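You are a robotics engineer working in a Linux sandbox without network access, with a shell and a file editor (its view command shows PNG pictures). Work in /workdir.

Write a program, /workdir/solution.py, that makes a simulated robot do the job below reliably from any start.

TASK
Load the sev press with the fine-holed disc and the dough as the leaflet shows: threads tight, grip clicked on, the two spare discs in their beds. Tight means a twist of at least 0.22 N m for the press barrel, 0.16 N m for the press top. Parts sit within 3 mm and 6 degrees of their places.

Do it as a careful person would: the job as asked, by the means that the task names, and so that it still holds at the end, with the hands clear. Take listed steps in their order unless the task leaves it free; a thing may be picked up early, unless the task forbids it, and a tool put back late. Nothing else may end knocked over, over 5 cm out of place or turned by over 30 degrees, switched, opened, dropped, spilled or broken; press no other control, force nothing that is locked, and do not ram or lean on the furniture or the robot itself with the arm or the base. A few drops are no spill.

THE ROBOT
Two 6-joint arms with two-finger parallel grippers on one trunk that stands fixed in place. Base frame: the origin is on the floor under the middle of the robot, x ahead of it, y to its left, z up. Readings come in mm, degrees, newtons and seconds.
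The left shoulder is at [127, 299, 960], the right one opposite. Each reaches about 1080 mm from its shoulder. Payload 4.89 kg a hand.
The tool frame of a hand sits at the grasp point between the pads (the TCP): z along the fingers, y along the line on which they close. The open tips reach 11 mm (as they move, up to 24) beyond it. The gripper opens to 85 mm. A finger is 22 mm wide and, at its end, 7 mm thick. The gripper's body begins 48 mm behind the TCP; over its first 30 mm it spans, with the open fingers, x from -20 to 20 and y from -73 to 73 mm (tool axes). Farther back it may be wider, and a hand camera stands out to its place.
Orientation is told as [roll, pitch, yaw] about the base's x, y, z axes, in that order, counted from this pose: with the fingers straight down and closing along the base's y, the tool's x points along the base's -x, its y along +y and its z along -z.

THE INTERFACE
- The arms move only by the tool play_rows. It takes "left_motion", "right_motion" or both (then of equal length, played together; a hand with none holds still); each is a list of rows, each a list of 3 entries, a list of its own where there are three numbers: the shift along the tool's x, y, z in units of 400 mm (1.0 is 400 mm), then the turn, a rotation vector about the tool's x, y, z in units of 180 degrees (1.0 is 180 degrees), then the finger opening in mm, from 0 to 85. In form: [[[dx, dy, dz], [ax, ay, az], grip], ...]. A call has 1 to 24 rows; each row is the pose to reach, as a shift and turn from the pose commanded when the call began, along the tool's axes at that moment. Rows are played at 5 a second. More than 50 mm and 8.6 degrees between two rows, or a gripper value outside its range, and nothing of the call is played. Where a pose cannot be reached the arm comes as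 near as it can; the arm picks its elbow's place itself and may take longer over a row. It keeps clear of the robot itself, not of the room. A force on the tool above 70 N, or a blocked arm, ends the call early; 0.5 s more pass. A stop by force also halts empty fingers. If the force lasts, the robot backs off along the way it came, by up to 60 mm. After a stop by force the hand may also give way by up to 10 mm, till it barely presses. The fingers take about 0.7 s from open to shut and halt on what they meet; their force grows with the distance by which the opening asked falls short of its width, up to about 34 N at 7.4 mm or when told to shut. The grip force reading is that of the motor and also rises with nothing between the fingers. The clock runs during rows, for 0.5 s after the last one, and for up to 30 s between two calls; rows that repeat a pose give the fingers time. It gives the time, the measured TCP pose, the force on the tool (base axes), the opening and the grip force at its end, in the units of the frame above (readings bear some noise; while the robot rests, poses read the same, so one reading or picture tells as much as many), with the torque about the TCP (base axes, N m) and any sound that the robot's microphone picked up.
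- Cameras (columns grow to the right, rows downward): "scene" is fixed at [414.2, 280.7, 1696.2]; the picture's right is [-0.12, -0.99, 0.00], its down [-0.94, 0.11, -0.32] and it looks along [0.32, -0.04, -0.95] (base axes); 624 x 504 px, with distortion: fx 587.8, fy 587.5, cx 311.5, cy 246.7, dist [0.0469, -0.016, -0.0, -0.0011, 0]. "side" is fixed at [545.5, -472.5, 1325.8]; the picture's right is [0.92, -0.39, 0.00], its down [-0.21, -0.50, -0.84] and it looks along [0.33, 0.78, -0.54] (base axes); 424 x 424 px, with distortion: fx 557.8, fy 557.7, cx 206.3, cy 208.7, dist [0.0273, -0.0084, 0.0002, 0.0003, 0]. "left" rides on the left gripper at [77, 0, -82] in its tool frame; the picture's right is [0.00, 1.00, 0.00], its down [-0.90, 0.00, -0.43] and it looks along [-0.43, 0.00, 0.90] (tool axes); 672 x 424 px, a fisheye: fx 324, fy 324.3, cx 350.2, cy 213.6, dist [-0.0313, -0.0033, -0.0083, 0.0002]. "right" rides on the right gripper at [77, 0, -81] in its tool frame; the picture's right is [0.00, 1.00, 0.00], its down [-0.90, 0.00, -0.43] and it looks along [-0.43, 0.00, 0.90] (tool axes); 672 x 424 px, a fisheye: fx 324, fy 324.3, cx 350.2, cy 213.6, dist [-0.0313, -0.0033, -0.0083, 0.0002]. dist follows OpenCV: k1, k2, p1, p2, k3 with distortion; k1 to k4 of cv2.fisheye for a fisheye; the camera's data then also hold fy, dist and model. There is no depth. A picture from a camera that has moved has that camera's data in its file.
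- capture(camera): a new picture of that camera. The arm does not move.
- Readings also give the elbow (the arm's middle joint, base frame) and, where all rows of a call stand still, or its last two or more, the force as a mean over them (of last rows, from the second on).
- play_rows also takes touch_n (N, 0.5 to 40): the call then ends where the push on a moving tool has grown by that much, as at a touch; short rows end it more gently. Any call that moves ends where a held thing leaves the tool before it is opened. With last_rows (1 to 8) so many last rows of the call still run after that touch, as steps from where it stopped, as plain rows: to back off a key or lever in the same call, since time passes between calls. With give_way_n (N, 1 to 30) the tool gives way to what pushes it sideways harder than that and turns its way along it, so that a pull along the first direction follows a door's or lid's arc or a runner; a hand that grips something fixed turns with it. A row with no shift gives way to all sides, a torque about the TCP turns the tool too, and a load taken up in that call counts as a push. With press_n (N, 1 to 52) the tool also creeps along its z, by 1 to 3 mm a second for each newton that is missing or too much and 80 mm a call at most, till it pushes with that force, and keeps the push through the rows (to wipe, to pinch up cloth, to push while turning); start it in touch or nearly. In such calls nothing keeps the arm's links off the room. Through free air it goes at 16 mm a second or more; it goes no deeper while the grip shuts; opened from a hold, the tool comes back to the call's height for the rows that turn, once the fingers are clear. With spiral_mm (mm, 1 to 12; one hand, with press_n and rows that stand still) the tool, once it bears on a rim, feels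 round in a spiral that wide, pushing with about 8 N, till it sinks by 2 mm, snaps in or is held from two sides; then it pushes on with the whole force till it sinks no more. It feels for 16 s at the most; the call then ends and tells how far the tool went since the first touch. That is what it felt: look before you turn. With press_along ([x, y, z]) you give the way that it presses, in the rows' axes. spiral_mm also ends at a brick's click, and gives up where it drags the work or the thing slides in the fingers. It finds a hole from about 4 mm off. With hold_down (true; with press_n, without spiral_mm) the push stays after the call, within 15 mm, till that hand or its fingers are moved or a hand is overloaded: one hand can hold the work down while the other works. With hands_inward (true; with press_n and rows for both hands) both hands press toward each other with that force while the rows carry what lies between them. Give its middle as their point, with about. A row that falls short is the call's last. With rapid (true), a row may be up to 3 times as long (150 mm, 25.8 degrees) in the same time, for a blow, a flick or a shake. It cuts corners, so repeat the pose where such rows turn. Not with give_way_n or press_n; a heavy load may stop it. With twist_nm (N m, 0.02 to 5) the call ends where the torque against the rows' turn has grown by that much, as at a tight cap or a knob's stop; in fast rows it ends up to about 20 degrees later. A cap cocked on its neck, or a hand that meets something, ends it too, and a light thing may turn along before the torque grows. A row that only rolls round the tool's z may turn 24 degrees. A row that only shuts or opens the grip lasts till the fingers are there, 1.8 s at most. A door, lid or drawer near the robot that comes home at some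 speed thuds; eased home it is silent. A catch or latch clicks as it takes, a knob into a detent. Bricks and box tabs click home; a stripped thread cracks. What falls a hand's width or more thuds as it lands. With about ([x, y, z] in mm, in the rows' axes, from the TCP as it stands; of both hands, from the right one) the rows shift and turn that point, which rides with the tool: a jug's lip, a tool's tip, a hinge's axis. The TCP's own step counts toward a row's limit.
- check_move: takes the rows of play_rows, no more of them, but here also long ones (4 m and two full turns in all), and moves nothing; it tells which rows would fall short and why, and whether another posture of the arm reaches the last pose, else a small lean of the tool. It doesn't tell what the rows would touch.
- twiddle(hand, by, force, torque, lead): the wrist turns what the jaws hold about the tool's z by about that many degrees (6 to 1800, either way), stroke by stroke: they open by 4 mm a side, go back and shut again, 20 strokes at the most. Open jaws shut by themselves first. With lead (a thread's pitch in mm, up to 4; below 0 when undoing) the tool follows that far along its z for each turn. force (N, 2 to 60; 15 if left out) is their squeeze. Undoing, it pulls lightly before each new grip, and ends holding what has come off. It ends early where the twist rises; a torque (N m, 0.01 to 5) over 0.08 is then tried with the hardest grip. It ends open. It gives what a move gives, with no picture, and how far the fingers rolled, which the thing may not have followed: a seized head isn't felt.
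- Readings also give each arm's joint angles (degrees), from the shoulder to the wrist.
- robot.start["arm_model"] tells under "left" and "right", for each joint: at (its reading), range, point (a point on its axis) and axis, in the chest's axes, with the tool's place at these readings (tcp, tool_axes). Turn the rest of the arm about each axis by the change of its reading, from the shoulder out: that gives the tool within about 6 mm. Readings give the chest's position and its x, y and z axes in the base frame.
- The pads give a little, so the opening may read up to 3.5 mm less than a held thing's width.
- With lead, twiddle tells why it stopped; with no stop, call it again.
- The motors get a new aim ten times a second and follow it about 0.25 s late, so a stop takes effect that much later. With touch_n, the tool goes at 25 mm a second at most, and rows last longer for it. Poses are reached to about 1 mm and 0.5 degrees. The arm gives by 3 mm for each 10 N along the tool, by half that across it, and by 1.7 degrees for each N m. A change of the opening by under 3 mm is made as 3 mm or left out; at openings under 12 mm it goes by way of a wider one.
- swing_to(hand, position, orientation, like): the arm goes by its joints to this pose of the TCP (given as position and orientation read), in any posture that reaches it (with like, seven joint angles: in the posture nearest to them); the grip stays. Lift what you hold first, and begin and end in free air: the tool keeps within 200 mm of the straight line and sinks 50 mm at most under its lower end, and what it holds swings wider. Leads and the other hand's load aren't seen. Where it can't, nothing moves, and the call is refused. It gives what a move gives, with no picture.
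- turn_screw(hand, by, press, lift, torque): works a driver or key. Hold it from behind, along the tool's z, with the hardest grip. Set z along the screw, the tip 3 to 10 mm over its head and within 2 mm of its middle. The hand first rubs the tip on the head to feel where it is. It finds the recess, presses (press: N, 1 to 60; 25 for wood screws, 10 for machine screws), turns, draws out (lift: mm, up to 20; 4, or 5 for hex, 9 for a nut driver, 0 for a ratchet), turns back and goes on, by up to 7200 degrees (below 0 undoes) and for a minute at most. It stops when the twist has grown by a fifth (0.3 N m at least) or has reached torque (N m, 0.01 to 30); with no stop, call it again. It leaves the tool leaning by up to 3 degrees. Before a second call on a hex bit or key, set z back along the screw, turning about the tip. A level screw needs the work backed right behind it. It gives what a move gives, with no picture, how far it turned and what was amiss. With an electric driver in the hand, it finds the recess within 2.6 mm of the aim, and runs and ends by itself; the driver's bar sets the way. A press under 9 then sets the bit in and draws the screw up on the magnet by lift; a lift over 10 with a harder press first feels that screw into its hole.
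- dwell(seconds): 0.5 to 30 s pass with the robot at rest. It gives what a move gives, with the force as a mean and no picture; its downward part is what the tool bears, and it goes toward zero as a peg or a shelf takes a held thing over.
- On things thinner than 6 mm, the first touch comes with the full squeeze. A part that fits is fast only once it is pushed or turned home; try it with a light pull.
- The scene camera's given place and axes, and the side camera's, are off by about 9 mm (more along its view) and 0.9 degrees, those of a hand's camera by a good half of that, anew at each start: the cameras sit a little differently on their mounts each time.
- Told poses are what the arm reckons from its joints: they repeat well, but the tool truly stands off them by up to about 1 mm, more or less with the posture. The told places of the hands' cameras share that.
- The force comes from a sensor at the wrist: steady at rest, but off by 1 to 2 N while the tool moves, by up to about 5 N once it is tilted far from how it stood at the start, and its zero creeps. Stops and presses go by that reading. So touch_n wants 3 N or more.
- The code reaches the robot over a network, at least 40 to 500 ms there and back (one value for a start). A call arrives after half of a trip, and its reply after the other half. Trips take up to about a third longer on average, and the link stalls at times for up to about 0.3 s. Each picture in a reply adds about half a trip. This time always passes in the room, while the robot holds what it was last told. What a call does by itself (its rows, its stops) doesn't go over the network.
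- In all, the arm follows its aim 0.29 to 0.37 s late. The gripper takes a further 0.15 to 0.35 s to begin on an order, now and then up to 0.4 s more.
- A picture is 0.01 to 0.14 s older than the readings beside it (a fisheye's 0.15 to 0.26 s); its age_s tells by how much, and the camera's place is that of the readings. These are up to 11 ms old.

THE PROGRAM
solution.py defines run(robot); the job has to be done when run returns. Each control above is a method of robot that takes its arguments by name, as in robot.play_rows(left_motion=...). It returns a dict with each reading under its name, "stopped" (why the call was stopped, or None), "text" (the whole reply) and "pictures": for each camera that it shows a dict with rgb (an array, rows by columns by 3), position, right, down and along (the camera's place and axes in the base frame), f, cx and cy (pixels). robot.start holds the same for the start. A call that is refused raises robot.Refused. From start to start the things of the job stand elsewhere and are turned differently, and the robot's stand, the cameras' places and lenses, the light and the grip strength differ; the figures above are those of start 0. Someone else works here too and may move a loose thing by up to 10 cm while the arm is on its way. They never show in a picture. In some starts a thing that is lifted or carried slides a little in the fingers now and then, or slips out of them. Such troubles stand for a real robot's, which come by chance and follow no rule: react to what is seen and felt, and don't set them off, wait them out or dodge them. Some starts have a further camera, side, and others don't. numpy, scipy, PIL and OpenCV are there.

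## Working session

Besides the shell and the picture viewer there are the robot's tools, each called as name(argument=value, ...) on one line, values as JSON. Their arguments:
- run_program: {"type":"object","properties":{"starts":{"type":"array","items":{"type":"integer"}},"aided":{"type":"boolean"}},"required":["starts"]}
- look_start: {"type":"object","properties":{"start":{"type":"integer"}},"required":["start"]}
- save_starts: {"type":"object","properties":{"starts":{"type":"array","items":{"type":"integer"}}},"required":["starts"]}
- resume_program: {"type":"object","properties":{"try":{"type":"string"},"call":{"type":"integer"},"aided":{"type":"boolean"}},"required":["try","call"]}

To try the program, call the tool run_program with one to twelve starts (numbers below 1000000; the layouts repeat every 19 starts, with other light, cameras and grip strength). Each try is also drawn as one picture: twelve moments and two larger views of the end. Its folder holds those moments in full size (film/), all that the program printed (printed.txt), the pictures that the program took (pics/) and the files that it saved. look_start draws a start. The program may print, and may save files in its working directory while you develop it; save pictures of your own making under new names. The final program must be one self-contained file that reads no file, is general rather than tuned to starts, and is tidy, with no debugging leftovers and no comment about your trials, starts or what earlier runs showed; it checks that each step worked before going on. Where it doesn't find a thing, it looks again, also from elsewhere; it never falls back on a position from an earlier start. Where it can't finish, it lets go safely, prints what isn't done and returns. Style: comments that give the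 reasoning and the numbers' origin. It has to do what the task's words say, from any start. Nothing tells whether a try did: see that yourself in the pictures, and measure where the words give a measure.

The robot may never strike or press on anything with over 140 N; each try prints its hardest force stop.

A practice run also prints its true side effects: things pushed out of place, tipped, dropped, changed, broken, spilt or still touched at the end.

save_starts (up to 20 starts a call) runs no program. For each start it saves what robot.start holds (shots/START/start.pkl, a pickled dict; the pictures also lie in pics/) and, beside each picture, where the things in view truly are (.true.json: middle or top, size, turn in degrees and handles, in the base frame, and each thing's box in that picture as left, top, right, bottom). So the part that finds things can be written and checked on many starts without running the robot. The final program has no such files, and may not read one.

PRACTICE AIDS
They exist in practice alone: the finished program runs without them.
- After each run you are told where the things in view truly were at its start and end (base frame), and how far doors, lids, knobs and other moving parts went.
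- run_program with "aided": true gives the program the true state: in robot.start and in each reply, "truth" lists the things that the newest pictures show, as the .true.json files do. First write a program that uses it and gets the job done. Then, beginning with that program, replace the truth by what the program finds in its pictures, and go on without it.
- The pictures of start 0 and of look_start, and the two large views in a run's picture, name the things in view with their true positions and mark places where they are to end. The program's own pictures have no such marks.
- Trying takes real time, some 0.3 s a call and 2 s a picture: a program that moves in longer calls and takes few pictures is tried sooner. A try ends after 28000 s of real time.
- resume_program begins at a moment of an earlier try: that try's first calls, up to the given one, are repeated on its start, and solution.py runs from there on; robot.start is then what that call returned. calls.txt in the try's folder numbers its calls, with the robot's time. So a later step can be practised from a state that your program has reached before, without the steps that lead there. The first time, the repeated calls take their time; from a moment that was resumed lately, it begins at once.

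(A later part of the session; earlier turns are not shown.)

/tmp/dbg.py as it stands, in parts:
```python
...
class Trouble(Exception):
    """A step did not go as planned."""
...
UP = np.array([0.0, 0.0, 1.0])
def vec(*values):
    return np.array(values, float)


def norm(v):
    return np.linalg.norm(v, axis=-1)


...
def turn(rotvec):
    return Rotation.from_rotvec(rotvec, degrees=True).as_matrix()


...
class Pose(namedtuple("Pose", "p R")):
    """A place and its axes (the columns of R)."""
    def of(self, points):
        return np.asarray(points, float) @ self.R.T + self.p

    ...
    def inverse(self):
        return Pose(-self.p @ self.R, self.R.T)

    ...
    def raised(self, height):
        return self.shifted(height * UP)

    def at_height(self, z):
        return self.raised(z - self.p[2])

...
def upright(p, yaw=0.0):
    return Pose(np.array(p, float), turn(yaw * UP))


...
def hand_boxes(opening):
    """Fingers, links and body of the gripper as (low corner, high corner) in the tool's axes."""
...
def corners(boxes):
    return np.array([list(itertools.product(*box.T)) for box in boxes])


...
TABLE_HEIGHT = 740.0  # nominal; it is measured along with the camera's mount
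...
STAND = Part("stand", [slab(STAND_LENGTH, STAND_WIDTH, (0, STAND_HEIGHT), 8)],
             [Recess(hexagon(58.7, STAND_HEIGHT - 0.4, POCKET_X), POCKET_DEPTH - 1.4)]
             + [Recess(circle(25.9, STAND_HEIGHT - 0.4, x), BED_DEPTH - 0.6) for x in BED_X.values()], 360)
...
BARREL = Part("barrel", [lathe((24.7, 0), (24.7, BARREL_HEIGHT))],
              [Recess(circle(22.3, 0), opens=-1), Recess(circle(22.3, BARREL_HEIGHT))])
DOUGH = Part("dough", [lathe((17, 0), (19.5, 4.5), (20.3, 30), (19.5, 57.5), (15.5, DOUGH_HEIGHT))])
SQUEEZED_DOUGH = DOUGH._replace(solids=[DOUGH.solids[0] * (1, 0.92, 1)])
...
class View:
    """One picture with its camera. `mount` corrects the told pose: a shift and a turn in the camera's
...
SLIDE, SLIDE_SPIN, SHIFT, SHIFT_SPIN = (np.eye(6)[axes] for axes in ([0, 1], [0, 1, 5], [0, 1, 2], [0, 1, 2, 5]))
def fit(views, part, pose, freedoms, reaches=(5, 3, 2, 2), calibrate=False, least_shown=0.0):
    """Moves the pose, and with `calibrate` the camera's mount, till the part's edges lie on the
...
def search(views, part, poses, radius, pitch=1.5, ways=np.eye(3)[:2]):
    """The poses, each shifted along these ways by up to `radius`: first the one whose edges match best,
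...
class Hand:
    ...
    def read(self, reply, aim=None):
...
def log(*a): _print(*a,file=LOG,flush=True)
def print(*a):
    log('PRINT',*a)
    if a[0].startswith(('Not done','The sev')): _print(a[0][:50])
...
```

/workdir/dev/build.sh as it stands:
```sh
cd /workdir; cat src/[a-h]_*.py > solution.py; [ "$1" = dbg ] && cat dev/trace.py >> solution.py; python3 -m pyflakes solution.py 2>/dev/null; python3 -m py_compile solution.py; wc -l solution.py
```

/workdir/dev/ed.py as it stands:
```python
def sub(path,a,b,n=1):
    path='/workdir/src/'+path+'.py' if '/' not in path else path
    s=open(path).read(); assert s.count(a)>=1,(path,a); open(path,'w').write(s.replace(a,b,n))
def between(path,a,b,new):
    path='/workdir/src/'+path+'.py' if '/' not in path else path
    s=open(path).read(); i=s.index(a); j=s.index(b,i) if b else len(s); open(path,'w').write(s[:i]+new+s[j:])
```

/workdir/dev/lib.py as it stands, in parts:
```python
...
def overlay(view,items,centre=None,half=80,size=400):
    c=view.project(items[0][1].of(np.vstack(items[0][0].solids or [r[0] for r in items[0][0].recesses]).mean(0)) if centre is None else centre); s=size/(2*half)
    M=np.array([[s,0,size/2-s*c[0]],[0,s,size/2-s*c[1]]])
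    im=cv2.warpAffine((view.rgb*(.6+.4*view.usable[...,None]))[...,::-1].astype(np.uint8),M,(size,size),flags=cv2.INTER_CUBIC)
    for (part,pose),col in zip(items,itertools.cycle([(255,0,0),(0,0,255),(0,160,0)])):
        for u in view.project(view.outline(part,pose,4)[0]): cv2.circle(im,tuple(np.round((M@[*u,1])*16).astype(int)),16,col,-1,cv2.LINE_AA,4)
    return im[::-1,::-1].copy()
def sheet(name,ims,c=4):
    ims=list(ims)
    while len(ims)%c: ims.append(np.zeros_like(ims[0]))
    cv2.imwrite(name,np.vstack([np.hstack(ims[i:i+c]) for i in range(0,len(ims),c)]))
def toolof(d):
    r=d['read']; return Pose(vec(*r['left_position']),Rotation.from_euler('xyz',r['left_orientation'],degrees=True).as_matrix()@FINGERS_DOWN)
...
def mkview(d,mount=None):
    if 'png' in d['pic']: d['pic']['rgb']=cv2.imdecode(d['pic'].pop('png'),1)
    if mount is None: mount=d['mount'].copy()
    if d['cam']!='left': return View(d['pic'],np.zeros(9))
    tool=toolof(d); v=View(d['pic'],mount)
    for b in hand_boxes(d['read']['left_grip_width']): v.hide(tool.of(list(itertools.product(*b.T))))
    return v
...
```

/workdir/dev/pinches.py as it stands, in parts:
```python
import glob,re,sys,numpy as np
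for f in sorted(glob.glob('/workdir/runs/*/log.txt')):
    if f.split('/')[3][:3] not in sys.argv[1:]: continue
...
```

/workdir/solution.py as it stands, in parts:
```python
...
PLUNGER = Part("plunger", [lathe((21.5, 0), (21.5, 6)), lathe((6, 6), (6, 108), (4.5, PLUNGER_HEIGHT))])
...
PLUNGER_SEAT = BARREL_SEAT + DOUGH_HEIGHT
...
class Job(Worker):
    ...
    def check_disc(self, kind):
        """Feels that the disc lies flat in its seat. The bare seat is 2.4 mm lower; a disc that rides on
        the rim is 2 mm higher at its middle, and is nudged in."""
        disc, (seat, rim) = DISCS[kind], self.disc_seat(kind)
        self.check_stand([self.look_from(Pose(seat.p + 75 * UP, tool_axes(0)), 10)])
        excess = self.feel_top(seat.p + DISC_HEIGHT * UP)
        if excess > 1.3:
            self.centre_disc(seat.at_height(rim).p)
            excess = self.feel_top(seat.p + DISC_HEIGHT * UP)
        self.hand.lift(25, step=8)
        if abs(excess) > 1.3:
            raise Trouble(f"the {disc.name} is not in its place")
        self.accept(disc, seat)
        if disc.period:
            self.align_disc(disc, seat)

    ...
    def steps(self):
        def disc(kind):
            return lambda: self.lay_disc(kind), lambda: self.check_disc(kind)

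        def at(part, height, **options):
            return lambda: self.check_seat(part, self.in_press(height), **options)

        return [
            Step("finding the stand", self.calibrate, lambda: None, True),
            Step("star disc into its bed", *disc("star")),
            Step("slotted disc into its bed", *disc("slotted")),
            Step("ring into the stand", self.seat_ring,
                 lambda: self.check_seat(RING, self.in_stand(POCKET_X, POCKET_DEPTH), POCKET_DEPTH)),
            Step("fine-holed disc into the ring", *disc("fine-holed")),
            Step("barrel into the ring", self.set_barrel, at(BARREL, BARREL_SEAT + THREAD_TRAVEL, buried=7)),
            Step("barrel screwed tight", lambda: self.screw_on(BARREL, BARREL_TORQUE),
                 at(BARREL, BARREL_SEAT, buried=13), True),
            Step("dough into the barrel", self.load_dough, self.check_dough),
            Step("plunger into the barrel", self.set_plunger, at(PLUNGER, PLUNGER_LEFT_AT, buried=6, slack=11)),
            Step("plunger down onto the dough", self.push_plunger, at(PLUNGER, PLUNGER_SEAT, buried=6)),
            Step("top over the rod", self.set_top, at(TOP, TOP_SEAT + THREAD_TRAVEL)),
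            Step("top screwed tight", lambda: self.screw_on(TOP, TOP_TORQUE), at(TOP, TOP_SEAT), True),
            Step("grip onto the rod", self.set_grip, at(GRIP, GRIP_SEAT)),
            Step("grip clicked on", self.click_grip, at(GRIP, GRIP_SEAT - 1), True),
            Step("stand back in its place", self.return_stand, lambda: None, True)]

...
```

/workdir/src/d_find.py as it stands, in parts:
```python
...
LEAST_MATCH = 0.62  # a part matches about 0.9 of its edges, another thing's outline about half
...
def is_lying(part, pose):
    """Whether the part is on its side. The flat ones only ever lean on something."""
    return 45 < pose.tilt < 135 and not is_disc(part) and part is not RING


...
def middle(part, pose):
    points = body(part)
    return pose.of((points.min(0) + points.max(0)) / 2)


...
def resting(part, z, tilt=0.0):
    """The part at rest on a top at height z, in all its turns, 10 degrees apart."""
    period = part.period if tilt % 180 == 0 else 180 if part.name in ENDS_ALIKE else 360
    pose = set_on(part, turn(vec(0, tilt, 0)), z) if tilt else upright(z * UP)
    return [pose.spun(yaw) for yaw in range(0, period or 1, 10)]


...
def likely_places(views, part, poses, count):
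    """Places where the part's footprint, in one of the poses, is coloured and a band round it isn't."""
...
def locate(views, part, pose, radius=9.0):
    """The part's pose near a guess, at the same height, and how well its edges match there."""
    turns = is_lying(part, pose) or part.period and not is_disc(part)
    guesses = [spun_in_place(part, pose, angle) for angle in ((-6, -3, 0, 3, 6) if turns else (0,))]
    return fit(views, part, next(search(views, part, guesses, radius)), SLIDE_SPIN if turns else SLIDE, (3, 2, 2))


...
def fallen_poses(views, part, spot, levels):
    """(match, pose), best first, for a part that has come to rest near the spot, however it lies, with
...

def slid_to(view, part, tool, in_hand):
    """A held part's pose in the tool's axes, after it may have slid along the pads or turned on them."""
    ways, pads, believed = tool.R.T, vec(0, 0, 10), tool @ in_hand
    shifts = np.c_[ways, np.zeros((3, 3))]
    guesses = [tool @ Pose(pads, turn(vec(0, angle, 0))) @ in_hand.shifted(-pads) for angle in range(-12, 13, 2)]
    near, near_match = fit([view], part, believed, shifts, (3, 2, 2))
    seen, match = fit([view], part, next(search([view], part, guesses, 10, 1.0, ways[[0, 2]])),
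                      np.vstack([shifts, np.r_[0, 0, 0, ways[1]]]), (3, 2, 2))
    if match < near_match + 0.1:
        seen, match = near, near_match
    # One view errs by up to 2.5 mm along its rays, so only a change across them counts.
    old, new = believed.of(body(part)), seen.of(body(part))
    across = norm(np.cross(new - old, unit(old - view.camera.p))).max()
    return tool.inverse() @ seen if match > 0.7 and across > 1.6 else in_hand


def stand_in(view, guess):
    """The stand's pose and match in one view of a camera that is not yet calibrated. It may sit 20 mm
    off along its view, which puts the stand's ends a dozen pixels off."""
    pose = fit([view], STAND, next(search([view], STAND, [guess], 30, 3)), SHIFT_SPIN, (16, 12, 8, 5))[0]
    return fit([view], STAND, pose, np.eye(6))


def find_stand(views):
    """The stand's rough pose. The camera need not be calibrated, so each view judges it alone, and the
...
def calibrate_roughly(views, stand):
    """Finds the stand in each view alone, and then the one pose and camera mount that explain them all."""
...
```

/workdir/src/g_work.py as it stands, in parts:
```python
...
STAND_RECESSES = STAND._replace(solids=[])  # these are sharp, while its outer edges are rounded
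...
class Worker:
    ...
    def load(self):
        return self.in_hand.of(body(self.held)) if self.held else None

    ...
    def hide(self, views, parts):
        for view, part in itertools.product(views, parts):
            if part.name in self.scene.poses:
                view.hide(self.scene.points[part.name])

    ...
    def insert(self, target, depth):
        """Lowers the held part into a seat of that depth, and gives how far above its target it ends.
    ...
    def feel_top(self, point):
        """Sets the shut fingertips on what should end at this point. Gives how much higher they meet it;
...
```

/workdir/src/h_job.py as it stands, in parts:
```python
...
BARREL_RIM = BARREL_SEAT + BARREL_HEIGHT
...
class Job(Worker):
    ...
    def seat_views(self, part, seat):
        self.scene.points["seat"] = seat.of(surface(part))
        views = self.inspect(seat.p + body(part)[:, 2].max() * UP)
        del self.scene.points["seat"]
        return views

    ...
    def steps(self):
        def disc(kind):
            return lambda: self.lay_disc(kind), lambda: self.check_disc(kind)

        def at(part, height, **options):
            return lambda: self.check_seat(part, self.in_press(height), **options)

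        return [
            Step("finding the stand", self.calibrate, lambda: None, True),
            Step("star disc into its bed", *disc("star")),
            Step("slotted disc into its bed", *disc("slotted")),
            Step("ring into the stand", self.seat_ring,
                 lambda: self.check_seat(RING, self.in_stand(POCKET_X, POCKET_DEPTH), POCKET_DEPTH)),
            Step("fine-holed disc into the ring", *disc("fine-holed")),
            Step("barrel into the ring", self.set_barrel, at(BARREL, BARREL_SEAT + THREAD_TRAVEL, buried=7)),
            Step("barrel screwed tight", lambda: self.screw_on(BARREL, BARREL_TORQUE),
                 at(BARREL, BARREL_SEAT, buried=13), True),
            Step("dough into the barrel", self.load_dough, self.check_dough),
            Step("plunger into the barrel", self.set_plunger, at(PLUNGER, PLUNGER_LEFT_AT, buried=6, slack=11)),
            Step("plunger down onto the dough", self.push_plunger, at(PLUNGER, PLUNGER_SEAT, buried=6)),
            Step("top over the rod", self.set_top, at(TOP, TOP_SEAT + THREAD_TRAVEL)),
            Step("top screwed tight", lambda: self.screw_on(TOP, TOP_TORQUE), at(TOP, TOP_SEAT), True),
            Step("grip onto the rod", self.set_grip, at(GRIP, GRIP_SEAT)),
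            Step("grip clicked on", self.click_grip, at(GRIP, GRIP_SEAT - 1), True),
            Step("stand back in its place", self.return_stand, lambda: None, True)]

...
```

```bash
cd /workdir && python3 - <<'E'
exec(open('/workdir/dev/ed.py').read())
between('d_find','def find_stand(views):','def calibrate_roughly','''def find_stand(views):
    """The stand's rough pose. The camera need not be calibrated, so each view judges it alone, and the
    second best counts."""
    guesses = []
    for guess in likely_places(views, STAND, resting(STAND, TABLE_HEIGHT), 4):
        pose, _ = locate(views, STAND, guess)
        guesses.append(sorted((stand_in(view, pose) for view in views), key=lambda found: found[1])[-2])
    pose, match = max(guesses, key=lambda found: found[1], default=(None, 0))
    if match < 0.8:  # turned end for end, it still matches 0.7
        raise Trouble("the stand is not to be seen")
    return upright(pose.p, pose.yaw).at_height(TABLE_HEIGHT)


''')
E
time OMP_NUM_THREADS=1 python3 dev/t11.py v
```

```text
fail share [0. 0. 0. 0. 0.] find fails [0. 0. 0. 0. 0.] time 2.4069767441860463 mount sd [2.78 3.45 5.21 0.25 0.37 0.27]
120 2.4 [ 6.52 -1.42 16.04 -0.23 -0.5  -0.21] [0.97 0.97 0.97 0.97 0.97]
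real	4m25.861s
user	8m29.552s
sys	0m14.016s
```

```bash
cd /workdir && cat > dev/pics.py <<'E'
# lists the captures of an untraced run: call, time, file, camera place
import glob,json,sys,os
def caps(run):
    C=[(int(l.split()[0]),float(l.split()[1])) for l in open(f'/workdir/runs/{run}/calls.txt') if 'capture' in l]
    return [(n,t,f) for (n,t),f in zip(C,sorted(glob.glob(f'/workdir/runs/{run}/pics/*_left.png'))[1:])]
if __name__=='__main__':
    for n,t,f in caps(sys.argv[1]):
        if int(sys.argv[2])<=n<=int(sys.argv[3]): print(n,[round(x) for x in json.load(open(f[:-3]+'json'))['position']],end='; ')
E
python3 dev/pics.py 091_start129 330 470
```

```text
352 [822, 263, 983]; 358 [935, 272, 998]; 361 [889, 207, 1058]; 364 [888, 340, 1059]; 367 [624, 399, 1122]; 370 [623, 99, 1122]; 373 [780, 129, 1108]; 376 [797, 398, 1116]; 379 [846, 274, 1069]; 382 [910, 350, 1069]; 385 [910, 198, 1069]; 389 [769, 497, 1134]; 392 [756, 294, 1129]; 395 [736, 34, 1128]; 398 [734, 367, 1122]; 401 [910, 199, 1069]; 404 [846, 274, 1069]; 407 [909, 350, 1069]; 411 [935, 272, 998]; 414 [889, 207, 1059]; 417 [889, 340, 1059]; 427 [935, 272, 999]; 430 [894, 303, 959]; 438 [844, 264, 1070]; 449 [883, 207, 1076]; 452 [883, 340, 1076]; 462 [886, 209, 1064]; 465 [887, 341, 1063]; 468 [703, 398, 875]; 
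```

```bash
cd /workdir && awk '$1>=348 && $1<=358 {printf "%s %s %s; ", $1,$2,substr($4,1,1)}' runs/091_start129/calls.txt; cat > dev/un.py <<'E'
exec(open('/workdir/dev/lib.py').read())
from PIL import Image
sys.path.insert(0,'/workdir/dev'); from pics import caps
_d=load('082_start91')[0]; cam_in_tool=toolof(_d).inverse()@mkview(_d).told
def view(f,mount,width=85):
    p=json.load(open(f[:-3]+'json')); p['rgb']=np.array(Image.open(f).convert('RGB'))
    v=View(p,mount); v.tool=v.told@cam_in_tool.inverse()
    for b in corners(hand_boxes(width)): v.hide(v.tool.of(b))
    return v
E
cat > /tmp/t.py <<'E'
exec(open('/workdir/dev/un.py').read())
C=caps('091_start129'); F={n:f for n,t,f in C}
for k in (7,10):
    try:
        mount=np.zeros(9); vs=[view(f,mount) for n,t,f in C[k:k+10]]
        s,m=calibrate_roughly(vs[:7],find_stand(vs[:4]))
        if m>.85: s,m=fit(vs,STAND_RECESSES,s.at_height(739.8),SLIDE_SPIN,(8,6,4,3,2,2),True); print(k,s.p,m,mount); break
    except Trouble as e: print(e)
mouth=upright((935.5,271.7,760.8+BARREL_RIM)); ims=[]
v=view(F[352],mount,36.5); print(v.tool.p,v.tool.yaw,v.tool.tilt)
ims.append(overlay(v,[(SQUEEZED_DOUGH,Pose(mouth.raised(20).p,turn(v.tool.yaw*UP))),(BARREL,mouth.raised(-105))],half=130,size=300))
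for ids in ((361,364),(414,417)):
    vs=[view(F[i],mount) for i in ids]
    r=fallen_poses(vs,DOUGH,mouth.p,mouth.p[2]-vec(0,10,20,30))
    print([(round(m,2),p.p-mouth.p,round(p.tilt),round(p.heading)) for m,p in r[:3]])
    if ids[0]==361: ims+=[overlay(v,[(DOUGH,r[0][1])],half=110,size=300) for v in vs]
sheet('/tmp/e.png',ims,3)
E
python3 /tmp/t.py
```

```text
348 681.2 p; 349 682.1 p; 350 683.0 p; 351 684.0 p; 352 684.1 c; 353 685.9 p; 354 690.8 p; 355 692.4 p; 356 696.8 p; 357 697.7 p; 358 697.8 c; 7 [929.81 210.59 739.8 ] 0.9688249400479616 [-1.33  1.52  1.91 -0.08  0.33  0.1   0.    0.    0.  ]
[929.61 270.79 950.88] 4.711706976555305 150.20175364499747
[(np.float64(0.74), array([  5.8 ,   1.43, -13.7 ]), 23, -172), (np.float64(0.55), array([-12.37,  -2.18, -20.  ]), 0, 0), (np.float64(0.54), array([  6.06,   1.59, -15.22]), 22, -168)]
[(np.float64(0.73), array([  6.07,   1.62, -13.41]), 23, -172), (np.float64(0.73), array([  6.08,   1.68, -13.42]), 23, -172), (np.float64(0.54), array([-12.16,  -2.11, -20.  ]), 0, 0)]
```

View /tmp/e.png

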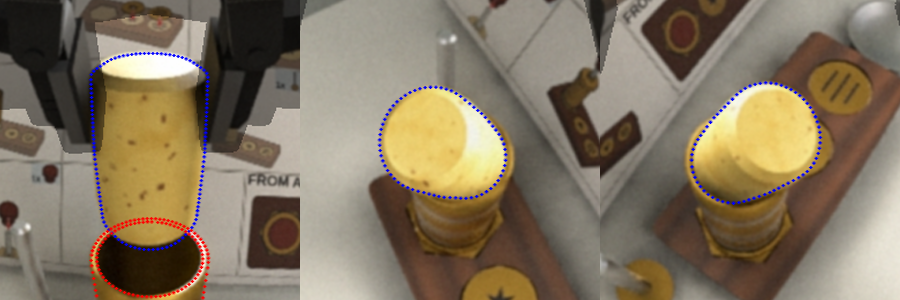

